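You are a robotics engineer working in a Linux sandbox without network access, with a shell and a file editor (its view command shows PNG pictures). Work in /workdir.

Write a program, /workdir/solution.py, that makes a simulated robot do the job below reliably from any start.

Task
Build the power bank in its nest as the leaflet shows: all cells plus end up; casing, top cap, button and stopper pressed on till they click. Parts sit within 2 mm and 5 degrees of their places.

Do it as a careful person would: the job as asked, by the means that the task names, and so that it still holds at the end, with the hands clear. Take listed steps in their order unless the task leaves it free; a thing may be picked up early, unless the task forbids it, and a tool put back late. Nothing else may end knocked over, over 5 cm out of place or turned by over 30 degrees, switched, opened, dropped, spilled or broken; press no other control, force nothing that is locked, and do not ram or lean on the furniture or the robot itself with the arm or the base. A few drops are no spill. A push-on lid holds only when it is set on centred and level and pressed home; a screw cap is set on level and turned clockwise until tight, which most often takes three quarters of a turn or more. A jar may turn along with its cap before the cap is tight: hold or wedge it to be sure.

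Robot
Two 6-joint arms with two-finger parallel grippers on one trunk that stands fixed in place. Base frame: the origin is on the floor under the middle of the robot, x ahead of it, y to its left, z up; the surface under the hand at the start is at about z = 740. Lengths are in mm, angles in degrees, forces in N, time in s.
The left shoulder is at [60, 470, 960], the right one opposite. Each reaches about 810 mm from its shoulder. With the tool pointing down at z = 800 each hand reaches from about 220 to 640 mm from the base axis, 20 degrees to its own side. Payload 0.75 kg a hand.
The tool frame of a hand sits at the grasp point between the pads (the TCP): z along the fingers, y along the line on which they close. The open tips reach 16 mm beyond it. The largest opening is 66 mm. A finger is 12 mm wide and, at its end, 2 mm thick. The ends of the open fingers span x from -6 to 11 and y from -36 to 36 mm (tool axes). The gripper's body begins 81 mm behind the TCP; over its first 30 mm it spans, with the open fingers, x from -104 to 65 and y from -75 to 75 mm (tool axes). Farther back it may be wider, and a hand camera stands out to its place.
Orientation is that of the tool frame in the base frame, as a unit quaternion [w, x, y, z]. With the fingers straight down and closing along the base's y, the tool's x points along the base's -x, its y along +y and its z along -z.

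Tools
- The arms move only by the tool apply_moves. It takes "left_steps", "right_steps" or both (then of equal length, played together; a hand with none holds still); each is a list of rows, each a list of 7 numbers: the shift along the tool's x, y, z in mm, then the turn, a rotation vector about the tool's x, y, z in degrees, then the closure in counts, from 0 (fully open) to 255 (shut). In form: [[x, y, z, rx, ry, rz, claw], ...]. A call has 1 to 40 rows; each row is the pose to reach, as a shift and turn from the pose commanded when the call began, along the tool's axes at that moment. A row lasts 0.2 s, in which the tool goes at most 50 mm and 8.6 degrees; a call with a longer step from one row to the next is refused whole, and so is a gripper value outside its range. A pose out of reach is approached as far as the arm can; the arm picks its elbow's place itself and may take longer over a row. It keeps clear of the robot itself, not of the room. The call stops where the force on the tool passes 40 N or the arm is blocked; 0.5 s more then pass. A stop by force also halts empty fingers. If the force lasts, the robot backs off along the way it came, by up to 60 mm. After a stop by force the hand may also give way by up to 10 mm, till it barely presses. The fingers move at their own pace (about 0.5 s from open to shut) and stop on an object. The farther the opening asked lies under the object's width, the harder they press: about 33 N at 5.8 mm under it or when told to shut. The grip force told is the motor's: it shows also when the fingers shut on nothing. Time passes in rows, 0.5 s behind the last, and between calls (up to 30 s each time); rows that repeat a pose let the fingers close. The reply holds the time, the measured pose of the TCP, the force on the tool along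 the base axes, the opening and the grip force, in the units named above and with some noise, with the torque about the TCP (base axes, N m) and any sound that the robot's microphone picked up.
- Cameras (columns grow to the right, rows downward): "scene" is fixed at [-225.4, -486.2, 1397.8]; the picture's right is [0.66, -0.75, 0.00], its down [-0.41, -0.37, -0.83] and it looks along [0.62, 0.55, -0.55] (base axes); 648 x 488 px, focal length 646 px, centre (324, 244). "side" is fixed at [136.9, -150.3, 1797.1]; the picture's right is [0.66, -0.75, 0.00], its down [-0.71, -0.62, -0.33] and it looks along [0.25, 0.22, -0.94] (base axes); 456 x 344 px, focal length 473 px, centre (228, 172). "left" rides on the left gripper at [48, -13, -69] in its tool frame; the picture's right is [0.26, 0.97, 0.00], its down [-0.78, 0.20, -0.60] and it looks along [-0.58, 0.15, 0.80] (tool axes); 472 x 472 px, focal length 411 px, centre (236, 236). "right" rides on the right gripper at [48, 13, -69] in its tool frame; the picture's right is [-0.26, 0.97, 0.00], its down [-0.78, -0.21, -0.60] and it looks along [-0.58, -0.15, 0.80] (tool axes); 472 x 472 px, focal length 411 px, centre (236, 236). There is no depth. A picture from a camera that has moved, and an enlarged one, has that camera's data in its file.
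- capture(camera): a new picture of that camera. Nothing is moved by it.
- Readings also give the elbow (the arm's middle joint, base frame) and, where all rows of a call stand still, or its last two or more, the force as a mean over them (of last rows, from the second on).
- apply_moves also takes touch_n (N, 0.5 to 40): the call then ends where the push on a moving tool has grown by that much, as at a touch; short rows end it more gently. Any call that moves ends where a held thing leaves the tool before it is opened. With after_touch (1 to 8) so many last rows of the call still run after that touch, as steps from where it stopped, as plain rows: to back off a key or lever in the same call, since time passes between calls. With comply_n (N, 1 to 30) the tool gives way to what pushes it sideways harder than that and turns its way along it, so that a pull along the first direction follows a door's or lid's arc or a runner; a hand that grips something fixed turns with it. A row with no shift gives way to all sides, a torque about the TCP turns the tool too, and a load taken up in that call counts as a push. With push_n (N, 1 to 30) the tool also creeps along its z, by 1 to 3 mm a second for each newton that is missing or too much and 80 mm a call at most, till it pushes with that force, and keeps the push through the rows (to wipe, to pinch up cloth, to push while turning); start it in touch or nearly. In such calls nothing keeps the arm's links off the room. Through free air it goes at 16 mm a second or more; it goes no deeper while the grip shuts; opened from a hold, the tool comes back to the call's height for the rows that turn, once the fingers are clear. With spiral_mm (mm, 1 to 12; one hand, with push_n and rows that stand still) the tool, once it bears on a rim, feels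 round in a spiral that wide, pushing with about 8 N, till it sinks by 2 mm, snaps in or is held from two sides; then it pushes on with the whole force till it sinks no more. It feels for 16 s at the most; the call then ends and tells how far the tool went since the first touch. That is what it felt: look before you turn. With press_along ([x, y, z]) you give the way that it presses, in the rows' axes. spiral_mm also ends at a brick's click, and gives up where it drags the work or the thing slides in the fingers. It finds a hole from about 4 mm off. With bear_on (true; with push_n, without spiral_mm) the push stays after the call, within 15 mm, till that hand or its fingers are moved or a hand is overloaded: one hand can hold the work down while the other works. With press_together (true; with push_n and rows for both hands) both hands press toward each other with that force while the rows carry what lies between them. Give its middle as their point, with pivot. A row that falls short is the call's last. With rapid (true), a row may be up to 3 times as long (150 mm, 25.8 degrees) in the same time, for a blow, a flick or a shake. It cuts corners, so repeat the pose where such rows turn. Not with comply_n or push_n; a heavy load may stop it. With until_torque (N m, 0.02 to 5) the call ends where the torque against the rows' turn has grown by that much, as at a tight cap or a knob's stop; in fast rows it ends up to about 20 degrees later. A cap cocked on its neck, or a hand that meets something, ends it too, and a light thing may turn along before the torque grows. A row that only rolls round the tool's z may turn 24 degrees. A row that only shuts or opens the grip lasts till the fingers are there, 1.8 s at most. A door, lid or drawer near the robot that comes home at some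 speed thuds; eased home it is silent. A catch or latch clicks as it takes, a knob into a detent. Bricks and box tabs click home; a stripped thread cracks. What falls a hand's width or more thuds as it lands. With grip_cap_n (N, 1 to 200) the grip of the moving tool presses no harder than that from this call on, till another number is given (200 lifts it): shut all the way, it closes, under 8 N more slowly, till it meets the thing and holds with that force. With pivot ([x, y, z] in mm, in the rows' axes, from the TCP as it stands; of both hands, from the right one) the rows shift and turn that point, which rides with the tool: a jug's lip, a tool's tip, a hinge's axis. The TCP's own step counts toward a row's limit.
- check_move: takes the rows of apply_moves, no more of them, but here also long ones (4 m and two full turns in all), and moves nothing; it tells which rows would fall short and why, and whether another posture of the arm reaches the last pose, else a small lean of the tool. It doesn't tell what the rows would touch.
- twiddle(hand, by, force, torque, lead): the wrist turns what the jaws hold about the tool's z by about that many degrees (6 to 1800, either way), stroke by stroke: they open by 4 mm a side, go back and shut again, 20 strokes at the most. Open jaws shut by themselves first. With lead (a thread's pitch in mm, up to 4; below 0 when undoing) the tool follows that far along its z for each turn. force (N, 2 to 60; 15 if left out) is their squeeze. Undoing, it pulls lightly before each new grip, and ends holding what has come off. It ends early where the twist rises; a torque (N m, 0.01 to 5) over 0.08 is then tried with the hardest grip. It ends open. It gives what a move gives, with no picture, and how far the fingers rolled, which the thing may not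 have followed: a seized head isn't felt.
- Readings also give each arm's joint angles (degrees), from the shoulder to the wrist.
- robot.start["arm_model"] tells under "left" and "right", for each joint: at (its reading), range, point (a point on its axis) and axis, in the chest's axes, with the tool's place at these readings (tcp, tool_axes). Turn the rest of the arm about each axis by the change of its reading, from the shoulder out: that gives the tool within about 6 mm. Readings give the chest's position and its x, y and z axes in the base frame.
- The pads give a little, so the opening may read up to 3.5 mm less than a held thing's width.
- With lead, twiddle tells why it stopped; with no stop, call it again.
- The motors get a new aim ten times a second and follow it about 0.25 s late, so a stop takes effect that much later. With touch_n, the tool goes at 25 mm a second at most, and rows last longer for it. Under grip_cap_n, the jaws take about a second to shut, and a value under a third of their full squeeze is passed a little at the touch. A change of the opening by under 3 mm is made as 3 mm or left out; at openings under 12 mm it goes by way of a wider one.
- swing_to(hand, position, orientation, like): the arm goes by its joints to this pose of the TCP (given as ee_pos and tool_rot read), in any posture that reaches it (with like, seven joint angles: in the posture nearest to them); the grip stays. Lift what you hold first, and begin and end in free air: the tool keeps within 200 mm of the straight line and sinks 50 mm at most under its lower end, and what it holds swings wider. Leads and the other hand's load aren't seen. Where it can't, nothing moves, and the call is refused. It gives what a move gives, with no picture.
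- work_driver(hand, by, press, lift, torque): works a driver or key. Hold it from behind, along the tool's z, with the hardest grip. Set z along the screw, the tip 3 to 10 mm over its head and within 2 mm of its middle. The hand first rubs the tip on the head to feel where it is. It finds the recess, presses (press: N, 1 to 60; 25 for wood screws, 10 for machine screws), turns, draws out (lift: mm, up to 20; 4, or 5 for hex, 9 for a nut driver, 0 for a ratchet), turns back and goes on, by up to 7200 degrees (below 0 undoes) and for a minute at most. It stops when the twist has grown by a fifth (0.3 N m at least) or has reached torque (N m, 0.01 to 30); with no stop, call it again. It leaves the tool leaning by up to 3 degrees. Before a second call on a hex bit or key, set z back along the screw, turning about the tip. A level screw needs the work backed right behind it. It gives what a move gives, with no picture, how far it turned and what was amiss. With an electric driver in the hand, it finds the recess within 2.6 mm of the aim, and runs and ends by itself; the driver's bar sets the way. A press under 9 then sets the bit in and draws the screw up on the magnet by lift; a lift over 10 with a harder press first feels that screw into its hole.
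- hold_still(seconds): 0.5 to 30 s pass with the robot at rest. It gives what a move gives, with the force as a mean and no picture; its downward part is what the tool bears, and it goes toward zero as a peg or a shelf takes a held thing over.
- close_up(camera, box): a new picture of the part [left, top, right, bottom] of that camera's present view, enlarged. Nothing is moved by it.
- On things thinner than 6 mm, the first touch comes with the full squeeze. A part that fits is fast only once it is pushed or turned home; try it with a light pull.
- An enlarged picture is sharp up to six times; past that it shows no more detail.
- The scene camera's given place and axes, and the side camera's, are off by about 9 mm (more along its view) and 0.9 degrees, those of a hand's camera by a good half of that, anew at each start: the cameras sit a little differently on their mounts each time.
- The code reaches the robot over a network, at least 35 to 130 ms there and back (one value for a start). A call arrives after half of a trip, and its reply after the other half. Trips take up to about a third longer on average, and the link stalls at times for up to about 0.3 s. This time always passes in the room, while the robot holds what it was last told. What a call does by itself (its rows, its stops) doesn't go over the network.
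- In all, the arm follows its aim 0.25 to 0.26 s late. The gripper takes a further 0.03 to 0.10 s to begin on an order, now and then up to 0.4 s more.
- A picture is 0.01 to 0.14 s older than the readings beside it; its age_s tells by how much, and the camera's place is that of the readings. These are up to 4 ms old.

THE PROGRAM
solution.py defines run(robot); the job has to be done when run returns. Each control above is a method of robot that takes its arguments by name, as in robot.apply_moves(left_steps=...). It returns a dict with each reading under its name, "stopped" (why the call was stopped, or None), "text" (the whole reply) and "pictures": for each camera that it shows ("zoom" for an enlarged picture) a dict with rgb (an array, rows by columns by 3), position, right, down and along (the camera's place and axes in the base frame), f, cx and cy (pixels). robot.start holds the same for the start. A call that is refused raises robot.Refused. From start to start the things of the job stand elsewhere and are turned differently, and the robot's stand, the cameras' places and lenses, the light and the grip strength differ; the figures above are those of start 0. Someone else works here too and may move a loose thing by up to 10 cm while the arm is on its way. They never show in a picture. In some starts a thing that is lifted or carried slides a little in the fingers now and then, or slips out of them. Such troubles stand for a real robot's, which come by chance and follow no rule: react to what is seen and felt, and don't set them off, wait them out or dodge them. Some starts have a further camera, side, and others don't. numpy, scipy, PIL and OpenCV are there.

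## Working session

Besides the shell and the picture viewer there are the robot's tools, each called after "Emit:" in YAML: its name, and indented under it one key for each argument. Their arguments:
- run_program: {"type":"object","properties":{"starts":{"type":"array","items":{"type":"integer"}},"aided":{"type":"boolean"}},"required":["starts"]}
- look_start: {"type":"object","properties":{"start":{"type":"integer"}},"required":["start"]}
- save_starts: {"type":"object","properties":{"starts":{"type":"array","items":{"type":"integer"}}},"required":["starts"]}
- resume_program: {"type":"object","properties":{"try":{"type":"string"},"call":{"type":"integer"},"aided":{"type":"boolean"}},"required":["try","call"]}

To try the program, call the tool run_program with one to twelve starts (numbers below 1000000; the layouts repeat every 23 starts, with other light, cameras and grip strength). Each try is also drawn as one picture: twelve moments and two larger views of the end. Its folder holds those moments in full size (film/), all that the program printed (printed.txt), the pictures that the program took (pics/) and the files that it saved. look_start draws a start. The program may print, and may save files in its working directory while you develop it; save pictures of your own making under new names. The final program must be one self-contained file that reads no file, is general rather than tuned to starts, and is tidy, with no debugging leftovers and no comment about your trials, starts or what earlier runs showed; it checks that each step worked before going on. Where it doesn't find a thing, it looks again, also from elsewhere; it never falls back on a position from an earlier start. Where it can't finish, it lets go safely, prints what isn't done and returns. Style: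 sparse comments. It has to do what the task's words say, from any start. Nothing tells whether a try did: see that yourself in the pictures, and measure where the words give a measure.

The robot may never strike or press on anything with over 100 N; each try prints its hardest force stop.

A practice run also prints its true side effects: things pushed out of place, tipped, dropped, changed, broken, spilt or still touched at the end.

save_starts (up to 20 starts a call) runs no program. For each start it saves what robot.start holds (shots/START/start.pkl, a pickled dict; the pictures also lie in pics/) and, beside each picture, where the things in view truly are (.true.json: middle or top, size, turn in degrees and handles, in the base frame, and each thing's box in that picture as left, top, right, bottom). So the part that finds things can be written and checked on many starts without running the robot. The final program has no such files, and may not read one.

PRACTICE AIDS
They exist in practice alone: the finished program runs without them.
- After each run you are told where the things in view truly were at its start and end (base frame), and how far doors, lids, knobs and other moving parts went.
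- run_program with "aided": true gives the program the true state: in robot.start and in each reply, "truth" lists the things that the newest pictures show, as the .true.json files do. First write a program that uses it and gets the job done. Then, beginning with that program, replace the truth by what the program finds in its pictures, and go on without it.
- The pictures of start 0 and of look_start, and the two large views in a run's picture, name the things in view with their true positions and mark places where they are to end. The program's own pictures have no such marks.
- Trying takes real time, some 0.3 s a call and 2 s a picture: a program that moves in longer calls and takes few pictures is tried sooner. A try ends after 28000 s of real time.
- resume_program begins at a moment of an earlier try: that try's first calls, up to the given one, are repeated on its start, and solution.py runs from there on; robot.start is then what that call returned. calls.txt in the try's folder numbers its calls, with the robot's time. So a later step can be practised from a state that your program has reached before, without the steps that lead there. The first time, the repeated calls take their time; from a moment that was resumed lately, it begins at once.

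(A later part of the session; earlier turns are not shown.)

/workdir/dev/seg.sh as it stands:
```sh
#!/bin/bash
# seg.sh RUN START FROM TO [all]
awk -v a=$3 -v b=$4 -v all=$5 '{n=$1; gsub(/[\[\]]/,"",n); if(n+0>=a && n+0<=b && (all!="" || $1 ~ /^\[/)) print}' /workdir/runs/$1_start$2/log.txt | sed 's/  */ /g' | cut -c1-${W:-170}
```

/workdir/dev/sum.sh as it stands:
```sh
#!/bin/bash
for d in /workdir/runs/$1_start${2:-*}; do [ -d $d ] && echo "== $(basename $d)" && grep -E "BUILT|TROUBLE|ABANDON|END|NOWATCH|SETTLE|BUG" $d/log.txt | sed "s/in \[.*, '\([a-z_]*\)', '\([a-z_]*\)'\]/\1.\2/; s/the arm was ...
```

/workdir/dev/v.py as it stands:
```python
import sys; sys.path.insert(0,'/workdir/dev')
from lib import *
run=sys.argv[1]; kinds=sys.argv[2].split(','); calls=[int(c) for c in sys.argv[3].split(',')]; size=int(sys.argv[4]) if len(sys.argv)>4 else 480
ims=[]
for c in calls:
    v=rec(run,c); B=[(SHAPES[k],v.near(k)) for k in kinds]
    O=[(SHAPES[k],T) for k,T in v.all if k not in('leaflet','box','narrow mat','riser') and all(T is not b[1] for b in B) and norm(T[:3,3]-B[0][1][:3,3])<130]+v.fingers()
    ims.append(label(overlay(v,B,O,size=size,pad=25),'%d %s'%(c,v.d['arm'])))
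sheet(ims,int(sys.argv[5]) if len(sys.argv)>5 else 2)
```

```bash
cd /workdir; dev/sum.sh 035 31;  W=170 dev/seg.sh 035 31 55 73 | grep -v DIP | head -20; W=150 dev/seg.sh 035 31 515 532 all | grep -v DIP | tail -22; dev/sum.sh 035 45;  W=170 dev/seg.sh 035 45 845 940 | grep -v DIP | head -30
```

```text
== 035_start31
[71]ABANDON [157]SETTLE [171]bot [215]gre [248]bla [281]cel [327]cel [359]cel [392]cel [432]cel [470]ora 
   [531] TROUBLE Trouble('out of reach') steer.send
[533]ABANDON 
   [561] TROUBLE Lost('the red plate is not where it was') in ['choose', 'lose']
[648]red [697]boa [779]cas [867]top 
   [871] END 13 sim 1328 real 2200
[55] EXAMINED button [ 294.1 -189. 746. ] yaw -0.6 tilt 0.0 TRUE [296, -188, 746] yaw -174 tilt 0
[58] poles True 0.9
[60] poles False 2.1
[60] EXAMINED cell [554.5 -83. 746.9] yaw -90.8 tilt 89.4 TRUE [557, -81, 749] yaw -90 tilt 90
[60] PICK stopper right cost 19.2 ASIDE [ 368. -156. 751.] at [-0. -0.7 7.6] z [0. 0.61 0.79] 34.1 31.1
[64] locate stopper s0.69 n135 moved [-0.1 0.4 -0.2 -0.4 -1.1 -0.1] [579.1 -42.9 745.2] yaw 73.0 tilt 178.9 TRUE [582, -43, 746] yaw 73 tilt 180
[69] GRIPPED 15.1 30.1 want 17.1
[71] locate stopper s0.60 n93 moved [-5.2 -1.3 3. 1.4 -5. -1.1] [574.7 -45.8 773.6] yaw 91.9 tilt 173.4 TRUE [578, -45, 772] yaw 92 tilt 178
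[71] ABANDON
 515 t832 r n1 [495.1, -33.7, 840.3] F [7.3, 5.2, 0.8] w 18.0 6.0 
 516 t833 r n1 [493.5, -34.1, 841.7] F [-8.2, -6.4, 0.7] w 18.0 6.2 
 517 t834 r n1 [495.8, -32.8, 842.1] F [1.8, 1.3, 1.3] w 18.0 6.4 
 518 t834 r n1 [493.3, -33.7, 841.1] F [-8.2, -4.9, -0.2] w 18.0 6.5 
 519 t835 r n1 [494.1, -33.7, 843.2] F [-5.6, -4.4, -1.6] w 18.0 6.6 
 520 t836 r n1 [494.6, -33.5, 842.8] F [-5.1, -3.5, 0.9] w 18.0 6.4 
 521 t837 r n1 [494.9, -33.5, 842.4] F [1.9, 1.5, -0.7] w 18.0 6.4 
 522 t838 r n1 [494.3, -33.1, 842.2] F [1.8, 1.7, 0.1] w 18.0 6.4 
 523 t839 r n4 [494.4, -33.0, 840.0] F [-7.8, -7.3, 2.8] w 18.0 5.7 
 524 t841 r n4 [494.3, -33.0, 836.8] F [5.3, 3.1, 6.5] w 17.6 5.1 
[526] locate red plate s0.65 n815 moved [ 0.2 -0.3 1.6 0.3 -10.6 -0.2] [488.6 -24.6 827.6] yaw -90.9 tilt 10.2 
[526] stack 2 s0.33 n276 guide [-0.9 0.3 -0.1] [ 0.1 0.7 -0.4] r [-0.2 -1. 1.2 -0.1 -0.2 -0. ] l [-0.3 -0. -0.1 -0.2 -0. -0.1]
[526] LOOK red plate h [3.2 6.6 2.7 6.2] off [[-0.1, 0.0], [2.3, 1.1]]
 527 t843 r n3 [494.6, -33.5, 847.0] F [2.6, 2.7, -2.8] w 17.6 4.8 
 528 t844 r n0 [494.7, -33.5, 844.9] F [7.6, 5.4, 0.1] w 17.6 4.4 
[530] locate red plate s0.65 n836 moved [-0.1 0. -0.4 0.1 -1.7 -0. ] [489.6 -25. 835.1] yaw -91.1 tilt 11.8 
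[530] stack 2 s0.28 n333 guide [-0.8 0.2 -0.1] [ 0.1 0.5 -0.5] r [-0.3 -0.9 1.3 -0.1 -0.2 -0. ] l [-0.3 -0. -0.1 -0.2 -0. -0.1]
[530] LOOK red plate h [11. 14.9 10.2 14.1] off [[0.1, 0.3], [3.0, 1.4]]
 531 t849 r n20 [484.8, -39.8, 840.8] F [-8.4, -5.9, 0.3] w 17.6 3.8 
[531] TROUBLE Trouble('out of reach') in ['enter', 'try_gate', 'steer', 'send']
 532 t851 r n5 [481.9, -41.8, 865.4] F [9.5, 8.3, -1.1] w 17.6 4.9 
== 035_start45
[87]bot [123]gre [153]bla [189]cel [222]cel [254]cel [286]cel [328]cel [366]ora 
   [476] TROUBLE Trouble('the red plate does not go in') put_in.enter
   [599] TROUBLE Trouble('the red plate does not go in') put_in.enter
[601]ABANDON 
   [769] TROUBLE Trouble('the red plate does not go in') put_in.enter
[771]ABANDON [844]red 
   [862] TROUBLE Lost('the board is not where it was') grasp.lose
   [902] TROUBLE Lost('the board is not where it was') grasp.lose
   [938] TROUBLE Trouble('STOP row 1 (right hand): the held thing left the tool; the commanded pose is now the measured one') grip.se
   [987] END 10 sim 1294 real 2200
[848] locate board s0.84 n409 moved [-1.7 -1.3 -0.5 -0.1 -0.3 -0.1] [ 455. -142.4 758. ] yaw -89.6 tilt 0.3 TRUE [452, -145, 758] yaw -90 tilt 0
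[848] locate board s0.60 n420 moved [ -1.7 -1.3 -0.5 -0.9 0.3 179.9] [ 454.9 -142.4 758. ] yaw 90.4 tilt 0.6 TRUE [452, -145, 758] yaw -90 tilt 0
[862] TROUBLE Lost('the board is not where it was') in ['pick', 'grasp', 'lose']
[867] AUDIT 10
[886] STOCK 5 top cap [ 405 -326 742] 3; button [470 -6 746] 0; stopper [283 -83 746] 0; casing [391 90 754] 90; board [ 459 -140 757] 1
[886] PICK board right cost 5.4 ASIDE [300. 68. 740.] at [-3. 0. 4.3] z [-0.34 0. -0.94] 17.8 17.8
[889] locate board s0.80 n471 moved [-1.8 -0.8 1.5 0. 0.4 -0.1] [ 456.9 -140.8 758. ] yaw -87.6 tilt 0.6 TRUE [453, -143, 758] yaw -88 tilt 0
[889] locate board s0.61 n468 moved [ -1.8 -0.9 1.4 -1. -1.2 179.9] [ 457. -140.9 757.9] yaw 92.4 tilt 0.4 TRUE [453, -143, 758] yaw -88 tilt 0
[902] TROUBLE Lost('the board is not where it was') in ['pick', 'grasp', 'lose']
[906] AUDIT 10
[925] STOCK 5 button [470 -6 746] 0; casing [391 90 754] 90; stopper [283 -83 746] 0; top cap [ 405 -326 742] 3; board [ 457 -113 757] 3
[925] PICK board right cost 5.2 ASIDE [300. 68. 740.] at [-3. 0. 3.9] z [ 0.26 -0. -0.97] 17.8 17.8
[928] locate board s0.57 n383 moved [ 1.3 -27.9 1.2 0. 2.4 -0.4] [ 458.1 -140.7 758.3] yaw 92.8 tilt 0.5 TRUE [454, -143, 758] yaw -88 tilt 0
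[928] locate board s0.78 n390 moved [ 1.3 -27.9 1.3 -4.4 -1.6 179.5] [ 458.1 -140.7 758.3] yaw -87.2 tilt 0.7 TRUE [454, -143, 758] yaw -88 tilt 0
[928] PICK board right cost 5.4 ASIDE [306. 20. 740.] at [-3. 0. 2.6] z [ 0. 0. -1.] 17.8 17.8
[931] locate board s0.70 n486 moved [-0.3 0.1 -0.2 -0. 0.2 -0. ] [ 457.8 -140.6 758.1] yaw -87.2 tilt 0.6 TRUE [454, -143, 758] yaw -88 tilt 0
[931] locate board s0.53 n482 moved [ -0.3 0. -0.5 0.3 1.5 -180. ] [ 457.8 -140.6 757.8] yaw 92.8 tilt 0.4 TRUE [454, -143, 758] yaw -88 tilt 0
[938] TROUBLE Trouble('the arm was stopped: stopped in row 1 (right hand): the held thing left the tool; the commanded pose is now the measured one') in ['pick', 'grasp',
[940] PICK board right cost 5.5 ASIDE [306. 20. 740.] at [-3. 0. 3.] z [-0.09 0. -1. ] 17.8 17.8
```

```bash
cd /workdir; W=150 dev/seg.sh 035 45 849 863 all | tail -16;  W=150 dev/seg.sh 035 45 896 903 all | tail -8; W=150 dev/seg.sh 035 45 932 990 all | head -40; OMP_NUM_THREADS=1 timeout 200 python3 dev/v.py 035_start45 "board" 848,850,889,891 480 2; ls runs/035_start45/film | head -20
```

```text
 849 t1107 r n6 [452.4, -134.8, 794.7] F [-6.7, -6.5, 2.3] w 66.1 0.0 
 851 t1108 r n1 [453.0, -134.1, 794.8] F [4.0, 3.8, 0.0] w 53.9 0.0 
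 852 t1110 r n5 [452.5, -140.4, 770.2] F [-3.1, -2.2, 0.8] w 29.0 0.1 
 853 t1110 r n1 [452.0, -140.0, 769.7] F [0.7, 0.2, 0.2] w 18.5 1.9 
 854 t1111 r n1 [451.9, -139.3, 770.4] F [-0.8, -1.0, 0.6] w 18.5 2.3 
 855 t1112 r n1 [452.2, -139.0, 770.8] F [0.8, 0.8, 0.9] w 18.5 1.7 
 856 t1114 r n1 [452.1, -139.5, 771.0] F [-0.5, -0.2, -0.3] w 17.8 15.5 {'grip_cap_n': 15}
 857 t1115 r n1 [452.7, -139.0, 771.0] F [3.1, 3.3, 0.9] w 17.8 15.5 {'grip_cap_n': 15}
 858 t1116 r n1 [452.5, -139.4, 771.1] F [-1.6, -1.5, -0.6] w 17.8 15.5 {'grip_cap_n': 15}
 859 t1116 r n1 [453.1, -139.1, 771.1] F [-1.8, -1.0, 0.3] w 17.8 15.2 {'grip_cap_n': 15}
 860 t1117 r n1 [453.1, -139.3, 771.3] F [0.4, 0.6, 0.3] w 17.8 15.0 {'grip_cap_n': 15}
 861 t1119 r n1 [453.9, -138.8, 771.1] F [-0.2, 0.2, -0.3] w 19.9 0.1 
 862 t1121 r n6 [452.4, -130.2, 808.9] F [-0.1, -0.4, -2.5] w 19.6 0.0 
[862] TROUBLE Lost('the board is not where it was') in ['pick', 'grasp', 'lose']
 863 t1125 r n15 [244.3, -430.6, 988.7] F [4.7, 1.3, -0.3] w 65.8 0.1 
 897 t1168 r n1 [455.0, -149.7, 771.6] F [-1.0, 0.0, 0.1] w 12.9 13.7 {'grip_cap_n': 15}
 898 t1168 r n1 [455.1, -149.7, 771.7] F [-1.3, -0.1, 0.6] w 12.9 13.6 {'grip_cap_n': 15}
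 899 t1169 r n1 [455.1, -149.7, 771.7] F [-0.8, 0.1, -0.6] w 12.9 13.7 {'grip_cap_n': 15}
 900 t1170 r n1 [455.1, -149.9, 771.8] F [0.4, 0.3, 0.4] w 12.9 13.9 {'grip_cap_n': 15}
 901 t1171 r n1 [454.9, -150.0, 772.1] F [-2.2, -0.1, -0.6] w 17.8 0.1 
 902 t1173 r n5 [456.0, -164.3, 808.0] F [5.1, 4.2, -2.6] w 17.8 0.0 
[902] TROUBLE Lost('the board is not where it was') in ['pick', 'grasp', 'lose']
 903 t1176 r n10 [400.0, 56.6, 889.8] F [-3.5, -6.9, 0.5] w 66.1 0.1 
 932 t1211 r n6 [454.8, -148.0, 794.0] F [7.7, 6.4, -2.2] w 66.1 0.1 
 934 t1213 r n1 [454.8, -147.8, 794.2] F [0.6, 0.9, -1.4] w 40.2 0.0 
 935 t1214 r n5 [454.7, -147.2, 771.4] F [0.8, 0.9, 2.6] w 17.8 0.1 
 936 t1216 r n1 [454.8, -147.1, 771.2] F [-1.7, -0.4, 0.2] w 12.2 11.5 {'grip_cap_n': 15}
 937 t1217 r n1 [454.8, -146.9, 771.3] F [3.2, 2.8, -0.1] w 12.2 11.1 {'grip_cap_n': 15}
 938 t1218 r n1 [455.4, -146.5, 771.8] F [0.9, 1.0, 0.4] w 2.4 33.9 {'grip_cap_n': 15} EXTRA stopped in row 1 (right hand): the held thing left the to
[938] TROUBLE Trouble('the arm was stopped: stopped in row 1 (right hand): the held thing left the tool; the commanded pose is now the measured one') 
 939 t1220 r n5 [458.7, -143.9, 811.6] F [-0.6, -0.4, -3.1] w 2.8 16.8 
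 940 t1221 r n0 [459.4, -143.5, 812.0] F [3.5, 2.5, -0.7] w 2.8 17.2 
[940] PICK board right cost 5.5 ASIDE [306. 20. 740.] at [-3. 0. 3.] z [-0.09 0. -1. ] 17.8 17.8
 941 t1228 r n28 [456.2, -191.6, 836.2] F [6.9, 4.2, -1.8] w 66.1 0.0 
 942 t1228 r n0 [456.3, -192.7, 835.9] F [-1.5, -0.8, -1.4] w 66.1 0.0 
[943] locate board s0.38 n462 moved [11.4 7.3 -3.8 -1. 4.7 -2.8] [ 469.5 -133.8 754.1] yaw -89.9 tilt 4.4 TRUE [466, -138, 755] yaw -90 tilt 28
[943] locate board s0.35 n467 moved [ 11.4 8.4 -3.9 7.5 -0.3 177.1] [ 469.5 -132.8 754. ] yaw 90.2 tilt 5.1 TRUE [466, -138, 755] yaw -90 tilt 28
[943] PICK board right cost 7.0 ASIDE [306. 20. 740.] at [-3. 0. 3.5] z [-0.17 0. -0.98] 17.8 17.8
 944 t1236 r n29 [481.6, -106.7, 845.0] F [-10.0, -6.3, 0.6] w 66.1 0.0 
 945 t1237 r n0 [482.2, -106.5, 845.9] F [3.0, 2.4, 0.2] w 66.1 0.0 
[946] locate board s0.52 n505 moved [-1.9 -1.4 0.2 -0. 0.1 0.2] [ 467.6 -135.3 754.2] yaw -89.7 tilt 4.5 TRUE [466, -138, 755] yaw -90 tilt 28
[946] locate board s0.52 n498 moved [ -2.1 -1.4 -0.5 -14.8 -1.1 -179.2] [ 467.5 -135.3 753.6] yaw 90.3 tilt 5.0 TRUE [466, -138, 755] yaw -90 tilt 28
 947 t1240 r n6 [472.2, -148.0, 791.5] F [8.2, 4.7, -1.1] w 66.1 0.1 
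 949 t1242 r n1 [472.4, -148.0, 791.5] F [-1.9, -1.3, -0.4] w 34.6 0.2 
 950 t1243 r n5 [468.6, -143.1, 771.2] F [-6.9, -5.3, 2.2] w 17.8 0.1 
 951 t1244 r n1 [468.6, -143.2, 769.5] F [-1.8, -1.3, 0.8] w 17.8 0.0 
 952 t1245 r n1 [469.3, -144.1, 770.3] F [-3.3, -2.7, -0.1] w 2.8 21.1 {'grip_cap_n': 15}
[952] GRIPPED 2.8 21.1 want 3.8
 953 t1247 r n5 [469.8, -144.3, 794.7] F [0.7, 1.1, -3.3] w 2.8 16.7 
[954] locate board s0.80 n234 moved [-0.3 0.6 -1.6 -0.5 -0.3 0.1] [ 469.3 -135.6 778. ] yaw -89.4 tilt 11.3 TRUE [466, -138, 778] yaw -90 tilt 12
[954] PUT board
 955 t1251 r n15 [308.1, 13.3, 787.3] F [-0.3, 1.7, 1.7] w 2.8 16.5 
[956] locate board s0.72 n235 moved [-0.2 0.1 -0.1 0.6 0.6 0.1] [304.1 20.7 770.3] yaw -29.7 tilt 1.0 TRUE [302, 19, 770] yaw -30 tilt 1
 957 t1252 r n4 [310.3, 13.7, 768.5] F [-2.8, -4.6, 0.8] w 2.8 16.7 
 958 t1254 r n5 [310.3, 14.2, 763.3] F [-0.2, -0.9, 4.8] w 2.8 16.5 
 959 t1255 r n1 [310.2, 14.1, 763.2] F [-0.1, -0.1, -1.3] w 2.8 16.9 
 960 t1256 r n1 [310.1, 13.9, 763.5] F [-2.1, -3.8, -0.3] w 17.8 0.1 
 961 t1258 r n5 [316.6, 11.2, 802.8] F [1.1, 3.2, -3.6] w 17.8 0.2 
[961] PICK board left cost 2.8 last at [-3. 0. 3.5] z [ 0.17 0. -0.98] 17.8 17.8
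 962 t1262 r n17 [245.9, -430.1, 989.9] F [3.9, 1.2, 0.1] w 65.5 0.0 
 963 t1264 l n9 [256.2, 52.7, 816.3] F [-2.1, 4.9, 1.9] w 66.1 0.1 
 964 t1265 l n0 [256.3, 52.3, 816.6] F [-0.4, 1.5, -1.0] w 66.1 0.0 
[965] locate board s0.74 n478 moved [0.5 2.7 0.3 0.2 0.3 0.1] [307.1 24.3 745.8] yaw -29.9 tilt 0.4 TRUE [305, 20, 745] yaw -30 tilt 0
00_0s.png
01_41s.png
02_86s.png
03_142s.png
04_211s.png
05_297s.png
06_466s.png
07_641s.png
08_834s.png
09_974s.png
10_1137s.png
11_1294s.png
```

View /workdir/tmp/m1.png

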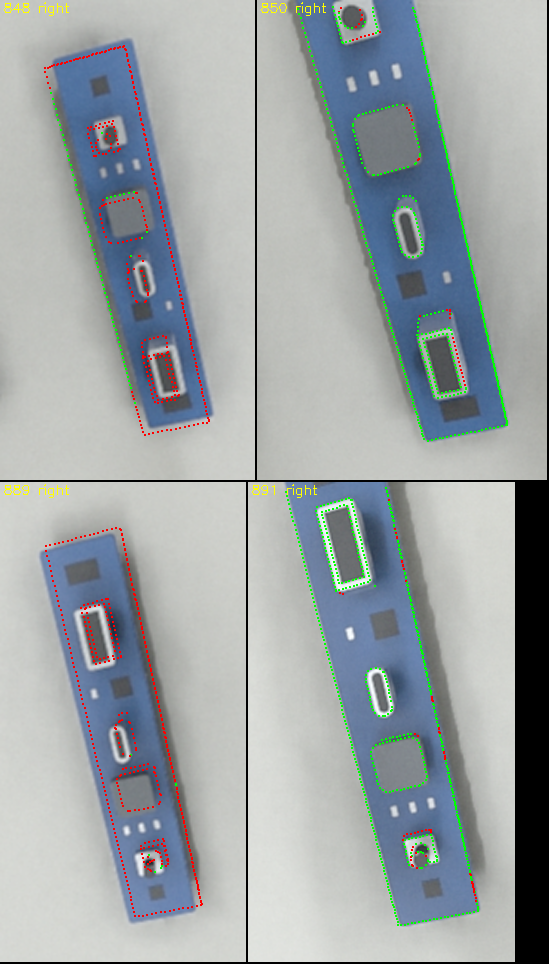

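```bash
cd /workdir; dev/sum.sh 035 66;  W=165 dev/seg.sh 035 66 85 330 | grep -v -E "DIP|stack" | head -50; W=165 dev/seg.sh 035 39 840 860 | head; W=165 dev/seg.sh 035 41 84 92 | head -6;  W=165 dev/seg.sh 035 42 52 62 | head -6; grep -h -o -E "EXTRA.*(snap|pop|click).*" runs/035_*/log.txt | sort | uniq -c | sort -rn | head -5
```

```text
== 035_start66
[111]bot [133]ABANDON 
   [175] TROUBLE Trouble('STOP row 4 (right hand): the held thing left the tool; the commanded pose is now the measured one') follow.
   [176] TROUBLE Lost('the green plate has slipped out') in ['deliver']
   [215] TROUBLE Lost('the green plate is not where it was') grasp.lose
   [254] TROUBLE Lost('the green plate is not where it was') grasp.lose
[326]gre 
   [343] TROUBLE Lost('the black holder is not where it was') grasp.lose
   [370] TROUBLE Lost('the black holder is not where it was') in ['choose', 'lose']
   [394] TROUBLE Lost('the black holder is not where it was') in ['choose', 'lose']
   [757] END 2 sim 1468 real 2200
[87] GRIPPED 24.1 33.1 want 25
[89] locate bottom cap s0.57 n180 moved [-0.1 0.3 0.2 0.3 0.6 -1.6] [360.7 63. 770. ] yaw -89.4 tilt 2.2 TRUE [357, 63, 770] yaw -89 tilt 0
[92] locate bottom cap s0.55 n181 moved [ 0.1 0.2 0.3 -0.1 -0.2 0.1] [577. -28.7 788.1] yaw -90.1 tilt 0.5 TRUE [574, -28, 788] yaw -90 tilt 2
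[92] LOOK bottom cap h [32.9 33. 32.4 32.6] off [[2.2, 2.1], [33.4, 33.8]]
[97] locate bottom cap s0.44 n550 moved [-0.2 -0.2 -0.4 -0.1 0.8 -0. ] [542.2 -27.1 768.8] yaw -90.3 tilt 0.8 TRUE [539, -26, 769] yaw -90 tilt 2
[97] LOOK bottom cap h [13.5 13. 13.4 12.8] off [[0.8, 0.9], [-1.2, -1.2]]
[104] locate bottom cap s0.43 n529 moved [-0. -0.2 -0.2 0.1 -0.1 0.2] [543.4 -27.3 761.2] yaw -89.9 tilt 0.6 TRUE [540, -26, 761] yaw -90 tilt 1
[104] LOOK bottom cap h [5.5 5.6 5.8 6. ] off [[1.1, 0.9], [-0.4, 0.4]]
[106] LOWERED bottom cap True [ 0.3 0.3 -0.1 -0.1]
[106] ENTERED bottom cap 8.7 [ 0.3 0.3 -0.1 -0.1] low 0.0
[111] SEEN bottom cap z [-0.5 -0. -0.5 -0.1] xy [[-0.3, -0.2], [-0.4, -0.1]] TRUE [540, -25, 756] yaw -90 tilt 0
[111] BUILT bottom cap 1 sim 222 real 320 cpu 46 mem 254
[111] PICK green plate left cost 18.4 ASIDE [360. 62. 740.] at [0. 0. 0.4] z [ 0. 0. -1.] 35.7 35.7
[115] locate green plate s0.84 n578 moved [-0. -0.2 -0.4 -0.4 -0.9 -0.2] [426.5 224.7 753.8] yaw 91.2 tilt 1.0 TRUE [422, 226, 754] yaw -89 tilt 0
[131] GRIPPED 23.1 3.6 want 21.7
[133] locate green plate s0.71 n490 moved [ 0. -0.3 -1.6 -0.5 -1.6 -0.5] [423.3 225.4 774.5] yaw 90.0 tilt 1.6 TRUE [418, 227, 775] yaw -90 tilt 0
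[133] ABANDON
[141] AUDIT 1
[160] STOCK 14 green plate [385 182 747] 0; red plate [ 554 -263 754] 0; black holder [631 -40 746] 0; cell [ 615 -457 773] 0; top cap [ 489 -397 749] 4; board [ 498
[160] PICK green plate right cost 8.7 last at [38. 0. 1.] z [-0.64 0. -0.77] 35.7 35.7
[163] locate green plate s0.88 n506 moved [-0.3 -0.2 0.3 -0.7 -0.5 0.1] [384.5 182. 747.4] yaw -90.8 tilt 1.0 TRUE [380, 183, 747] yaw -91 tilt 0
[174] GRIPPED 21.1 4.0 want 21.7
[175] TROUBLE Trouble('the arm was stopped: stopped in row 4 (right hand): the held thing left the tool; the commanded pose is now the measured one') in ['rise', 'li
[176] TROUBLE Lost('the green plate has slipped out') in ['deliver']
[180] AUDIT 1
[199] STOCK 14 green plate [385 182 747] 0; red plate [ 554 -263 754] 0; cell [ 615 -457 773] 0; stopper [372 -99 745] 0; button [ 560 -362 752] 0; black holder [631
[199] PICK green plate right cost 9.1 last at [38. 0. 1.] z [-0.64 0. -0.77] 35.7 35.7
[202] locate green plate s0.91 n501 moved [-1.1 -0.3 0.4 -1. -0.4 -0.3] [383.6 182. 747.1] yaw -89.5 tilt 1.1 TRUE [380, 183, 747] yaw -89 tilt 0
[215] TROUBLE Lost('the green plate is not where it was') in ['pick', 'grasp', 'lose']
[219] AUDIT 1
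[238] STOCK 14 green plate [382 183 746] 1; red plate [ 554 -263 754] 0; stopper [372 -99 745] 0; cell [ 615 -457 773] 0; button [ 560 -362 752] 0; orange holder [41
[238] PICK green plate right cost 13.2 last at [-38. 0. 1.] z [ 0.64 0. -0.77] 33.7 35.7
[241] locate green plate s0.64 n338 moved [-1.1 1.5 0.3 0.4 0.5 0.4] [381.2 184.2 746.5] yaw 104.5 tilt 0.3 TRUE [377, 183, 747] yaw -75 tilt 0
[254] TROUBLE Lost('the green plate is not where it was') in ['pick', 'grasp', 'lose']
[259] AUDIT 1
[278] STOCK 14 red plate [ 554 -263 754] 0; black holder [631 -40 746] 0; cell [518 89 772] 0; button [ 560 -362 752] 0; cell [ 615 -457 773] 0; stopper [372 -99 745
[278] PICK green plate right cost 11.0 last at [-38. 0. 1.3] z [ 0.71 0. -0.71] 45.7 35.7
[281] locate green plate s0.59 n320 moved [-0. 0.8 -0.9 0.1 0.6 0.6] [378. 181.6 746.9] yaw 105.7 tilt 0.3 TRUE [374, 182, 747] yaw -74 tilt 0
[293] GRIPPED 21.8 5.5 want 21.7
[295] locate green plate s0.63 n368 moved [-0.3 2.2 -0.1 0. -0.2 0.5] [391.1 186.6 769.9] yaw 85.4 tilt 0.7 TRUE [387, 188, 771] yaw -94 tilt 1
[298] locate green plate s0.63 n368 moved [ 0. 1. -0.3 0.1 -0.1 0.2] [574. -25.4 788.2] yaw 90.4 tilt 9.2 TRUE [571, -24, 789] yaw -90 tilt 9
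[298] LOOK green plate h [25. 25.1] off [[-1.0, -0.8], [30.2, 30.2]]
[303] locate green plate s0.58 n883 moved [ 0.1 -0. 0. 0. -0.3 0.1] [542.5 -25.5 777.5] yaw 89.4 tilt 8.8 TRUE [539, -24, 777] yaw -90 tilt 9
[303] LOOK green plate h [14.5 14.5] off [[-0.3, -0.5], [-0.4, -0.4]]
[311] locate green plate s0.54 n885 moved [ 0.1 -0.1 0.1 0.1 0.4 -0.1] [541.9 -28.5 767.4] yaw 88.6 tilt 9.6 TRUE [538, -27, 767] yaw -91 tilt 10
[311] LOOK green plate h [3.3 4.3] off [[3.0, 2.4], [-0.4, -0.4]]
[314] STEER miss 1.5
[321] locate green plate s0.53 n897 moved [ 0.1 -0. 0.2 0.1 0. 0.2] [543.4 -25.9 767.1] yaw 90.0 tilt 9.3 TRUE [540, -25, 767] yaw -90 tilt 9
[321] LOOK green plate h [3.5 4. ] off [[0.1, 0.1], [-0.1, -0.1]]
[321] LOWERED green plate True [3.5 4. ]
[843] locate casing s0.48 n553 moved [ 2.3 -0.4 0.1 0.2 -1.8 0.5] [487.7 -24.8 798.7] yaw -90.1 tilt 1.6 TRUE [489, -25, 800] yaw -89 tilt 2
[843] stack 2 s0.53 n314 guide [-0.2 -0.7 -0. ] [ 0.1 -0.2 0.3] r [ 0.1 -0.2 -1.1 -0.2 -0.1 -0.1] l [-0.1 -0.1 -0. -0.1 -0.1 -0.1]
[843] LOOK casing h [3.3 3.9 4.2 4.8] off [[0.8, 0.9], [0.4, 0.3]]
[844] DIP
[845] LOWERED casing True [0.9 0.9 0.6 0.6]
[845] ENTERED casing 7 [0.9 0.9 0.6 0.6] low 0.0
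[850] PRESSED casing True
[853] BUILT casing 12 sim 1142 real 1919 cpu 93 mem 257
[853] PICK top cap left cost 3.8 last at [-12. 0. 5.6] z [ 0.42 -0. -0.91] 43.0 43.0
[857] locate top cap s0.09 n580 moved [-1.9 13.3 0.2 0.1 -1.3 -2. ] [374.7 -0.3 745.6] yaw -1.2 tilt 2.0 TRUE [377, 18, 745] yaw 0 tilt 0
[90] TROUBLE Lost('the bottom cap is not where it was') in ['pick', 'grasp', 'lose']
[53] EXAMINED casing [565.1 471.7 759.8] yaw -159.5 tilt 90.8 TRUE [567, 473, 760] yaw 20 tilt 90
[53] PICK bottom cap left cost 2.5 last at [0. 0. 5.9] z [-0.17 0. -0.98] 39.0 39.0
[57] locate bottom cap s0.69 n231 moved [-0.5 0.8 0.9 0.8 0.1 0.2] [385. 175.5 746.2] yaw -74.4 tilt 1.4 TRUE [389, 176, 745] yaw 106 tilt 0
[59] TROUBLE Lost('the bottom cap is not where it was') in ['pick', 'lose']
     25 EXTRA heard: snap
      2 EXTRA heard: pop
```

```bash
cd /workdir; grep -n -A7 -E "^def levelled|^def resting|^class Thing|^def choose_parts|^def centred" src/*.py | cut -d- -f3- | head -70; grep -n -A42 "^def find_parts" src/h_find.py | cut -d- -f2-
```

```text
src/g_calib.py:7:class Thing:
    """A rigid thing on the table: its pose, and the covariance of that pose."""

    def __init__(self, kind, T, cov=None):
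        self.kind, self.mesh, self.T, self.cov = kind, SHAPES[kind], T, cov
        self.step = None  # the step that built it in
        self.examined = self.can_wait = False
        self.polarity = 0.0  # how sure it is that a cell's plus end is where its pose has it

src/g_calib.py:27:def centred(mesh):
    return pose((mesh.lo + mesh.hi) / 2)


def both(R):
    return np.kron(np.eye(2), R)



src/h_find.py:91:def levelled(T, z):
    return pose((*T[:2, 3], z), about(2, np.degrees(np.arctan2(T[1, 0], T[0, 0]))))


GRID, ORIGIN, EXTENT = 2.0, np.array([180.0, -640.0]), (370, 650)
GRID_POINTS = ORIGIN + GRID * np.stack(np.indices(EXTENT), -1)



src/h_find.py:194:def resting(mesh, R, x, y, ground):
    """The pose with rotation R, the middle over (x, y) and the lowest point on the ground."""
    middle = R @ (mesh.lo + mesh.hi) / 2
    return pose((x - middle[0], y - middle[1], ground - (mesh.tri @ R[2]).min()), R)


def apart(kind, A, B):
    """The angle between two rotations of a part, twins counted as the same."""

src/h_find.py:264:def choose_parts(candidates, wanted, present=()):
    """The best candidates that do not take up the same room, as many of each kind as wanted."""
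    chosen = []
    for worth, thing in sorted(candidates, key=lambda pair: -pair[0]):
        if worth > 0.13 and sum(t.kind == thing.kind for t in chosen) < wanted[thing.kind] and not any(
                KINDS[t.kind].colour == KINDS[thing.kind].colour and overlapping(t, thing) for t in [*chosen, *present]):
            chosen.append(thing)
    return chosen
237:def find_parts(evidence, kinds, allowed, ground, raised=0):
    """Candidates (worth, thing) for the kinds of part, lying so much raised over the ground."""
    hiding = [thing.body() for thing in [*evidence.furniture, *evidence.built] if thing.kind in ('nest', 'cell mat', *KINDS)]
    level, found = np.median(ground[allowed]) + (6 if raised else 2), []
    for name in sorted(kinds, key=lambda name: KINDS[name].colour):
        kind, mesh = KINDS[name], SHAPES[name]
        is_long = mesh.hi[0] > 45
        looks = [(rest, likely, kind.colour, slices_of(mesh, rest, level + raised)) for rest, likely in kind.rests]
        if name == 'casing':
            # Standing on the bare table it mirrors that, and only its mouth shows.
            looks.append((UPRIGHT, 1.0, 'dark', [(level + 80, outline(108, 26, 0)[:, :2])]))
        for rest, likely, colour, slices in looks:
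            yaws = np.arange(0, 360 if 0.1 < abs(rest[2, 2]) < 0.9 else 180, 30 if max(mesh.hi) < 20 else 7.5)
            if apart(name, rest, about(2, 90) @ rest) < 1:
                yaws = [0]
            for match, x, y, yaw in evidence.search(colour, slices, yaws, allowed, kind.count + 5, 0.3,
                                                    holes=7 if is_long and name != 'casing' else 1):
                R, turn = about(2, yaw) @ rest, (1, 1, 3) if name == 'casing' and rest is UPRIGHT else (7, 3, 3)
                cov = spread((4, 2.5, 3), turn, about(2, yaw)) if is_long else spread(2.5, 7)
                for R in [R, HALF_TURN @ R][:1 + (apart(name, R, HALF_TURN @ R) > 179 and name != 'cell')]:
                    floor = np.median(ground[cell_of(apply(resting(mesh, R, x, y, 0), mesh.skin[::50]))])
                    T = resting(mesh, R, x, y, floor + max(raised, 1))
                    fit = fit_part(best_shots(evidence.shots, mesh, T, 4), mesh, T, cov, hiding, count=120, rounds=5)
                    found.append((likely * fit.score * match, Thing(name, fit.T)))
    return found


def choose_parts(candidates, wanted, present=()):
    """The best candidates that do not take up the same room, as many of each kind as wanted."""
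    chosen = []
    for worth, thing in sorted(candidates, key=lambda pair: -pair[0]):
        if worth > 0.13 and sum(t.kind == thing.kind for t in chosen) < wanted[thing.kind] and not any(
                KINDS[t.kind].colour == KINDS[thing.kind].colour and overlapping(t, thing) for t in [*chosen, *present]):
            chosen.append(thing)
    return chosen


def overlapping(a, b):
    for one, other in ((a, b), (b, a)):
        X = apply(inv(other.T) @ one.T, one.mesh.skin[::20])
        if np.all((X > other.mesh.lo - (0, 0, 4)) & (X < other.mesh.hi + (0, 0, 4)), 1).mean() > 0.2:
            return True
    return False
```

```bash
cd /workdir; cat dev/sim.py | head -70; ls tmp | grep -i sim | head -30; W=165 dev/seg.sh 035 41 80 91 all | tail -14 | cut -c1-150
```

```text
# control-flow / planning test with ideal kinematics and no vision
exec(open('/workdir/dev/lib.py').read())
import traceback
s=int(sys.argv[1]); A,S,T,nest,F,L=layout(s); st=survey(s)[0]
ev=Evidence(S,nest); ev.furniture=[nest]+[f for f in F if f.kind not in('riser','nest')]; AREA=work_area(ev)
class R:
    class Refused(Exception): pass
    def __init__(s):
        s.start=st; s.r=dict(st,text="",left_gripper_force=9,right_gripper_force=9); s.T={}; s.n=0; s.t=0; s.p=0
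        for h in('left','right'):
            q=s.r[h+'_tool_rot']; s.T[h]=pose(s.r[h+'_ee_pos'],Rotation.from_quat(q[1:]+q[:1]).as_matrix())
    def put(s,h,T):
        s.T[h]=T; q=Rotation.from_matrix(T[:3,:3]).as_quat(); s.r[h+'_ee_pos']=list(T[:3,3]); s.r[h+'_tool_rot']=[q[3],*q[:3]]
        j=solve_joints(np.array([60,470 if h=='left' else -470,960.]),T); assert np.isfinite(j).all()
        s.r[h+'_joint angles']=list(np.insert(j*([-1,1,1,-1,1,-1] if h=='left' else 1),2,0))
    def swing_to(s,hand,position,orientation,like): s.put(hand,pose(position,Rotation.from_quat(np.roll(orientation,-1)).as_matrix())); return s.r
    def apply_moves(s,left_steps=None,right_steps=None,**kw):
        s.n+=1; s.r=dict(s.r,stopped=None,time=s.t); s.t+=.5+.2*len(left_steps or right_steps)
        for h,rows in(('left',left_steps),('right',right_steps)):
            if rows is None: continue
            rows=np.array(rows); assert 1<=len(rows)<=40 and np.isfinite(rows).all()
            Ts=np.r_[[np.eye(4)],pose(rows[:,:3],rot(rows[:,3:6]))]; D=inv(Ts[:-1])@Ts[1:]
            assert norm(D[:,:3,3]).max()<=50 and norm(rotvec(D[:,:3,:3])).max()<=8.6
            s.put(h,s.T[h]@Ts[-1]); s.r[h+'_grip_width']=np.interp(rows[-1,6],CLAW_COUNTS[::-1],CLAW_WIDTHS[::-1]) or W[0]
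        return s.r
    def capture(s,camera): s.p+=1; return s.r
    def close_up(s,camera,box): s.p+=1; return dict(s.r,pictures={'zoom':s.r['pictures'][camera]})
W=[0]
Arm.lead=lambda s,q,w:q+0; Arm.learn=lambda s,w:0
def fi(s,views,group,guess,cov,*a,**k): s.T,s.score,s.points=guess,.7,300
def slook(s,shots,guides):
    for a in s.job.arms:
        if a.load: s.job.sight_load(a,shots)
    return np.ones(200)
Stack.look=slook; Rig.land=lambda *a:0
Fit.__init__=fi; plus_sign=lambda *a:1; label_ink=lambda *a:1
def bear(s,arm,T,p,f): s.clicks+=f>=15
Rig.bear=bear; Rig.rub=lambda *a:0
def sv(j):
    if j.nest: raise KeyboardInterrupt('resurvey')
    sh=j.sweep(); j.windows={x.arm:1-x.cover(x.fingers(),margin=4) for x in sh[:2]}; j.nest,j.area,j.loose=nest,AREA,L; j.furniture=[nest]+[f for f in F if f.kind!='nest']; j.fixed=height_map([t.body() for t in j.furniture]); j.fixed[0]=STAND
Table.survey=sv
_e=Table.examine_small
def es(j,t): T=t.T; _e(j,t); t.T=T
Table.examine_small=es; outline_match=lambda *a:1
_p=Builder.pick; out=[]
def pk(j,l):
    W[0]=l.grasp.width; out.append('%s%s%s(%.0f)'%(l.thing.kind[:3]+l.thing.kind[-1],l.arm.name[0].upper(),'' if l.last else '*',l.cost)); _p(j,l)
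Builder.pick=pk
_a=Builder.advance
def adv(j):
    try: _a(j)
    except Exception as e:
        out.append('!'+repr(e)+str([f.name for f in traceback.extract_tb(e.__traceback__)][-4:]))
        if not isinstance(e,Trouble): traceback.print_exc(); raise KeyboardInterrupt
        if sum(o[0]=='!' for o in out)>3: raise KeyboardInterrupt
        raise
Builder.advance=adv
r=R(); t=time.process_time()
try: run(r)
except KeyboardInterrupt as e: out.append('ABORT')
print(s,' '.join(out),'| calls',r.n,'sim %.0f'%r.t,'pics',r.p,'cpu %.0f'%(time.process_time()-t))
sim.txt
sim2.txt
simA.txt
simB.txt
simall.txt
[80] EXAMINED button [ 359.9 -231.4 751.9] yaw 3.4 tilt 0.0 TRUE [362, -233, 752] yaw -122 tilt 0
[80] PICK bottom cap left cost 4.2 last at [0. 0. 9.4] z [-0.57 0. -0.82] 39.0 39.0
 81 t178 l n23 [302.1, 286.0, 847.5] F [4.6, -4.0, -2.9] w 65.9 0.1 
 82 t179 l n0 [301.9, 286.0, 847.6] F [-0.3, 0.1, -0.5] w 65.9 0.0 
[83] locate bottom cap s0.52 n331 moved [ 1.1 0.7 3.4 -3.2 5.1 0.4] [297.1 294. 752.4] yaw -88.5 tilt 13.1 TRUE [295, 291, 749] yaw -89 tilt 16
 84 t182 l n6 [301.3, 269.9, 787.7] F [-3.6, 2.0, 2.5] w 65.9 0.0 
 86 t183 l n1 [301.6, 269.8, 787.6] F [1.1, -0.9, -0.8] w 39.1 0.1 
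 87 t185 l n5 [295.7, 282.6, 768.6] F [0.7, -1.4, 2.0] w 39.1 0.1 
 88 t186 l n1 [295.3, 283.2, 768.3] F [-0.7, 1.1, 0.5] w 0.1 29.5 {'grip_cap_n': 200}
 89 t187 l n1 [295.2, 283.0, 768.3] F [0.0, 0.1, 0.6] w 39.2 0.0 
 90 t189 l n6 [302.2, 262.4, 799.8] F [-0.3, 0.6, -3.4] w 39.2 0.1 
[90] TROUBLE Lost('the bottom cap is not where it was') in ['pick', 'grasp', 'lose']
 91 t193 l n19 [273.2, 462.3, 990.6] F [5.0, -0.2, 0.4] w 65.9 0.0 
```

View /workdir/runs/035_start66/film/02_103s.png

```text
The path /workdir/runs/035_start66/film/02_103s.png does not exist. Please provide a valid path.
```

```bash
cd /workdir; ls -t tmp/sim*.txt; sort -n $(ls -t tmp/sim*.txt | head -1) | sed 's/ cel[a-z]*[LR]([0-9]*)//g' | cut -c1-230; ls runs/035_start66/film
```

```text
tmp/sim2.txt
tmp/sim.txt
tmp/simA.txt
tmp/simB.txt
tmp/simall.txt
0 botpL(3) greeL(3) blarL(3) orarL(3) redeR(3) boadR(3) casgL*(6) casgL(3) toppR*(5) toppL(3) butnL(3) storR(3) | calls 375 sim 657 pics 173 cpu 22
1 storR*(8) botpL(3) greeL(3) blarL(4) orarL(3) redeR(5) boadR(5) casgL*(5) casgL(3) toppL(5) butnL(3) storL(3) | calls 382 sim 670 pics 170 cpu 13
2 casgL*(9) storL*(8) botpL(3) greeL(3) blarL(3) orarL(3) redeR(4) boadR(5) casgL(3) toppL(3) butnR(3) storL(3) | calls 369 sim 693 pics 173 cpu 14
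3 botpL(3) greeL(3) blarL(3) orarL(4) redeR(4) boadR(4) casgL*(6) casgL(3) toppR(5) butnR(3) storR*(7) storL(3) | calls 379 sim 651 pics 170 cpu 14
4 butnL*(8) botpL(3) greeL(3) blarL(3) orarL(3) redeR(5) boadR(5) casgL*(7) casgL(3) toppR(4) butnL(3) storR*(7) storL(3) | calls 381 sim 711 pics 178 cpu 17
5 storL*(7) botpL(3) greeL(3) blarL(3) orarL(3) redeR(5) boadR(5) casgL*(6) casgL(3) toppR(6) butnR*(9) butnR(3) storL(3) | calls 380 sim 698 pics 179 cpu 17
6 botpL(5) greeL(4) blarL(5) orarL(4) redeR(5) boadR(5) casgL*(6) casgL(3) toppR*(8) toppL(4) butnR(3) storL(6) | calls 364 sim 657 pics 174 cpu 16
7 storL*(8) casgL*(7) botpL(3) greeL(3) blarL(3) cellR*(8) orarL(3) redeR(5) boadL(4) casgL(3) toppR*(6) toppL(3) butnL(3) storL(3) | calls 428 sim 756 pics 180 cpu 27
8 storR*(23) cellR*(8) botpL(4) greeL(4) blarL(5) orarR(3) redeR(3) boadR(3) casgL*(13) casgL*(7) casgR(3) toppR(3) butnR(3) storL*(14) storL(5) | calls 414 sim 775 pics 189 cpu 32
9 casgL*(11) botpL(4) greeL(5) blarR(4) orarL(4) redeR(3) boadR(3) casgL*(6) casgR(3) toppR(3) butnR(3) storR(3) | calls 358 sim 674 pics 171 cpu 12
10 casgL*(7) storL*(9) botpL(3) greeL(3) blarL(3) orarL(6) redeR(5) boadR(5) casgL(3) toppL(3) butnL(3) storL(3) | calls 357 sim 656 pics 170 cpu 14
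11 butnL*(7) botpL(3) greeL(3) blarL(3) orarL(3) redeR(4) boadR(5) casgL*(9) casgL(3) toppR*(5) toppL(3) butnL(3) storL(3) | calls 385 sim 700 pics 174 cpu 17
12 botpL(3) greeL(3) blarL(4) orarL(4) redeR(8) boadR*(5) boadL(3) casgL*(6) casgL(3) toppR*(6) toppL(3) butnL(3) storL(3) | calls 371 sim 705 pics 172 cpu 26
13 botpL(4) greeL(4) blarL(5) orarR(3) redeR(3) boadR(3) casgL(3) toppR*(5) toppR(3) butnR(3) storR(3) | calls 351 sim 637 pics 164 cpu 13
14 storL*(12) botpR(3) greeL(4) blarL(5) cellR*(7) cellR*(7) orarL(3) redeR(3) boadR(3) casgL*(6) casgR(3) toppR(3) butnR(3) storL(3) | calls 408 sim 726 pics 185 cpu 28
15 cellL*(5) botpL(4) greeL(3) blarL(3) cellR*(5) cellR*(5) orarL(3) redeR*(18) redeL(8) boadL(4) casgL*(7) casgL(3) toppL(3) butnR(5) storL*(15) storL(6) | calls 447 sim 826 pics 194 cpu 34
16 butnR*(7) botpL(4) greeL(4) blarL(4) orarL(4) redeR(3) boadR(3) casgL*(7) casgL(3) toppL(4) butnR(3) storL(3) | calls 368 sim 644 pics 170 cpu 11
17 botpL(3) greeL(3) blarL(3) cellR*(5) orarL(3) redeR(8) boadL(5) casgL*(6) casgL(3) toppL(3) butnL*(11) butnL(3) storR*(12) storL(3) | calls 419 sim 750 pics 183 cpu 32
18 butnR*(8) botpL(4) greeL(4) blarL(6) orarR(4) redeR(3) boadR(3) casgL*(6) casgR(3) toppR(3) butnR(3) storR(3) | calls 368 sim 678 pics 173 cpu 14
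19 botpL(3) greeL(3) blarL(3) orarL(4) redeR(8) boadL(5) casgL*(6) casgL(3) toppR*(5) toppL(3) butnL(3) storL(4) | calls 395 sim 743 pics 171 cpu 26
20 botpL*(7) botpR(4) greeL*(18) greeR(11) blarR(19) orarR(4) redeR(4) boadR(4) casgL*(16) casgR*(7) casgR(4) toppR(3) butnR(3) storR(6) | calls 396 sim 745 pics 181 cpu 26
21 casgL*(11) storL*(7) botpL(3) greeL(3) blarL(3) orarL(3) redeR(5) boadL(4) casgL*(5) casgL(3) toppR(5) butnL(3) storL(3) | calls 409 sim 702 pics 176 cpu 16
22 botpL(3) greeL(3) blarL(3) orarL(4) redeR(5) boadR(5) casgL*(7) casgL(3) toppR(5) butnR(3) storL(3) | calls 350 sim 647 pics 164 cpu 11
00_0s.png
01_54s.png
02_85s.png
03_159s.png
04_222s.png
05_321s.png
06_410s.png
07_586s.png
08_889s.png
09_1170s.png
10_1321s.png
11_1468s.png
```

View /workdir/runs/035_start66/film/00_0s.png

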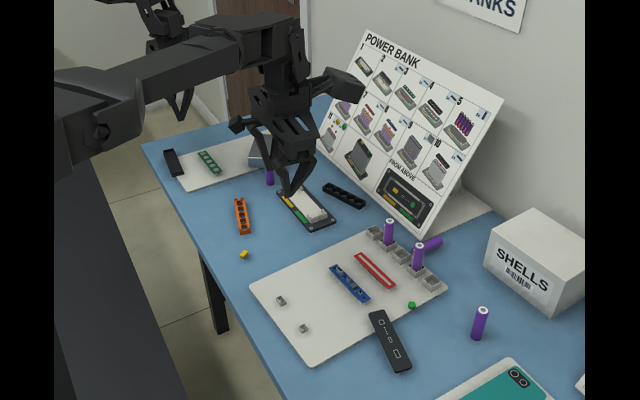

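```bash
cd /workdir; W=175 dev/seg.sh 035 66 326 344 all | tail -22; cat src/e_kin.py | head -16; cat dev/st.py | head -12; ls runs/035_start66/st | head -30 | tr '\n' ' '
```

```text
[326] stack 2 s0.51 n829 guide [-0.1 -0.1 -0.2] [ 0.1 -0.6 -0.1] r [ 0.2 0. 0.4 0. -0.2 -0.1] l [-0.2 -1. 1.2 0. 0.4 -0. ]
[326] SEEN green plate z [ 0.2 0.5 -0.1 0.2] xy [[-0.1, -0.2], [-0.2, 0.5]] TRUE [540, -25, 755] yaw -90 tilt 0
[326] BUILT green plate 2 sim 511 real 698 cpu 109 mem 254
[326] PICK black holder right cost 21.4 last at [-38. 0. 9.7] z [ 0.64 0. -0.77] 56.7 35.7
 327 t517 l n16 [247.0, 428.1, 987.5] F [4.1, -0.7, 1.1] w 65.6 0.0 
 328 t519 r n7 [570.2, -127.6, 814.0] F [5.9, 3.0, -3.5] w 65.6 0.0 
 329 t520 r n0 [570.0, -127.3, 814.0] F [-0.3, 0.2, -1.2] w 65.6 0.1 
[330] locate black holder s0.77 n403 moved [-0.2 -0.2 -0.1 0.1 -0.4 0.1] [630.5 -40.5 745.7] yaw 108.1 tilt 0.4 TRUE [627, -39, 746] yaw 108 tilt 0
 331 t522 r n7 [616.1, -86.8, 779.7] F [-7.3, -4.6, 2.6] w 65.6 0.1 
 333 t523 r n1 [616.8, -86.6, 780.2] F [0.8, 1.3, 0.2] w 58.5 0.0 
 334 t525 r n5 [626.0, -74.3, 763.1] F [-7.8, -5.5, 2.2] w 58.5 0.0 
 335 t526 r n1 [626.7, -75.4, 763.0] F [-5.1, -2.7, -0.1] w 58.5 0.1 
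 336 t526 r n1 [626.2, -73.8, 764.0] F [1.2, 0.1, -0.1] w 58.5 0.0 
 337 t527 r n1 [626.4, -74.7, 763.1] F [3.5, 2.0, -1.1] w 58.5 0.1 
 338 t528 r n1 [626.3, -74.6, 763.1] F [4.6, 2.6, -1.5] w 58.5 0.1 
 339 t528 r n1 [626.3, -75.1, 762.7] F [-0.7, -0.5, 1.1] w 58.5 0.0 
 340 t529 r n1 [626.3, -75.1, 762.8] F [1.8, 1.7, -0.7] w 58.5 0.1 
 341 t531 r n1 [626.6, -74.5, 765.3] F [0.9, 0.6, -1.0] w 0.0 24.2 {'grip_cap_n': 200}
 342 t531 r n1 [626.4, -74.7, 764.8] F [5.2, 2.8, -1.6] w 57.1 0.1 
 343 t533 r n6 [610.1, -95.5, 795.9] F [7.3, 4.1, -2.2] w 57.1 0.1 
[343] TROUBLE Lost('the black holder is not where it was') in ['pick', 'grasp', 'lose']
 344 t537 r n16 [250.1, -431.6, 990.6] F [3.8, 0.9, 0.3] w 66.0 0.0 

# ---------------------------------------------------------------- arm kinematics

UPPER, UPPER_LEAN, FOREARM, HAND = 305.9, 11.25, 300.0, 199.7
FLANGE = np.array([[0.0, 0, 1], [0, 1, 0], [-1, 0, 0]])
LOWER_LIMIT = np.array([-100.0, -60, 8, -170, 12, -171])
UPPER_LIMIT = np.array([100.0, 68.5, 165, 170, 122, 171])


def chain(shoulder, q):
    """Tool pose, and a point and the axis of each joint, for joint angles q (..., 6)."""
    q = np.moveaxis(np.asarray(q, float), -1, 0)
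    base = about(2, q[0])
    elbow = shoulder + UPPER * (base @ about(1, q[1] + UPPER_LEAN))[..., 2]
    fore = base @ about(1, q[1] + q[2] - 90)
    wrist = elbow + FOREARM * fore[..., 0]
exec(open('/workdir/dev/lib.py').read())
import gzip
class _G(dict):
    pass
def restore(path):
    class U(pickle.Unpickler):
        def persistent_load(s,p): return {'c':lambda:globals()[p[1]],'r':lambda:None,'m':lambda:SHAPES[p[1]],'s':lambda:STEPS[p[1]],'z':lambda:None}[p[0]]()
    return U(gzip.open(path)).load()
0000.pkl 0043.pkl 0047.pkl 0049.pkl 0054.pkl 0058.pkl 0067.pkl 0076.pkl 0087.pkl 0111.pkl 0131.pkl 0137.pkl 0160.pkl 0174.pkl 0175.pkl 0176.pkl 0199.pkl 0215.pkl 0238.pkl 0254.pkl 0278.pkl 0293.pkl 0326.pkl 0343.pkl 0367.pkl 0370.pkl 0394.pkl 0417.pkl 0427.pkl 0436.pkl 
```

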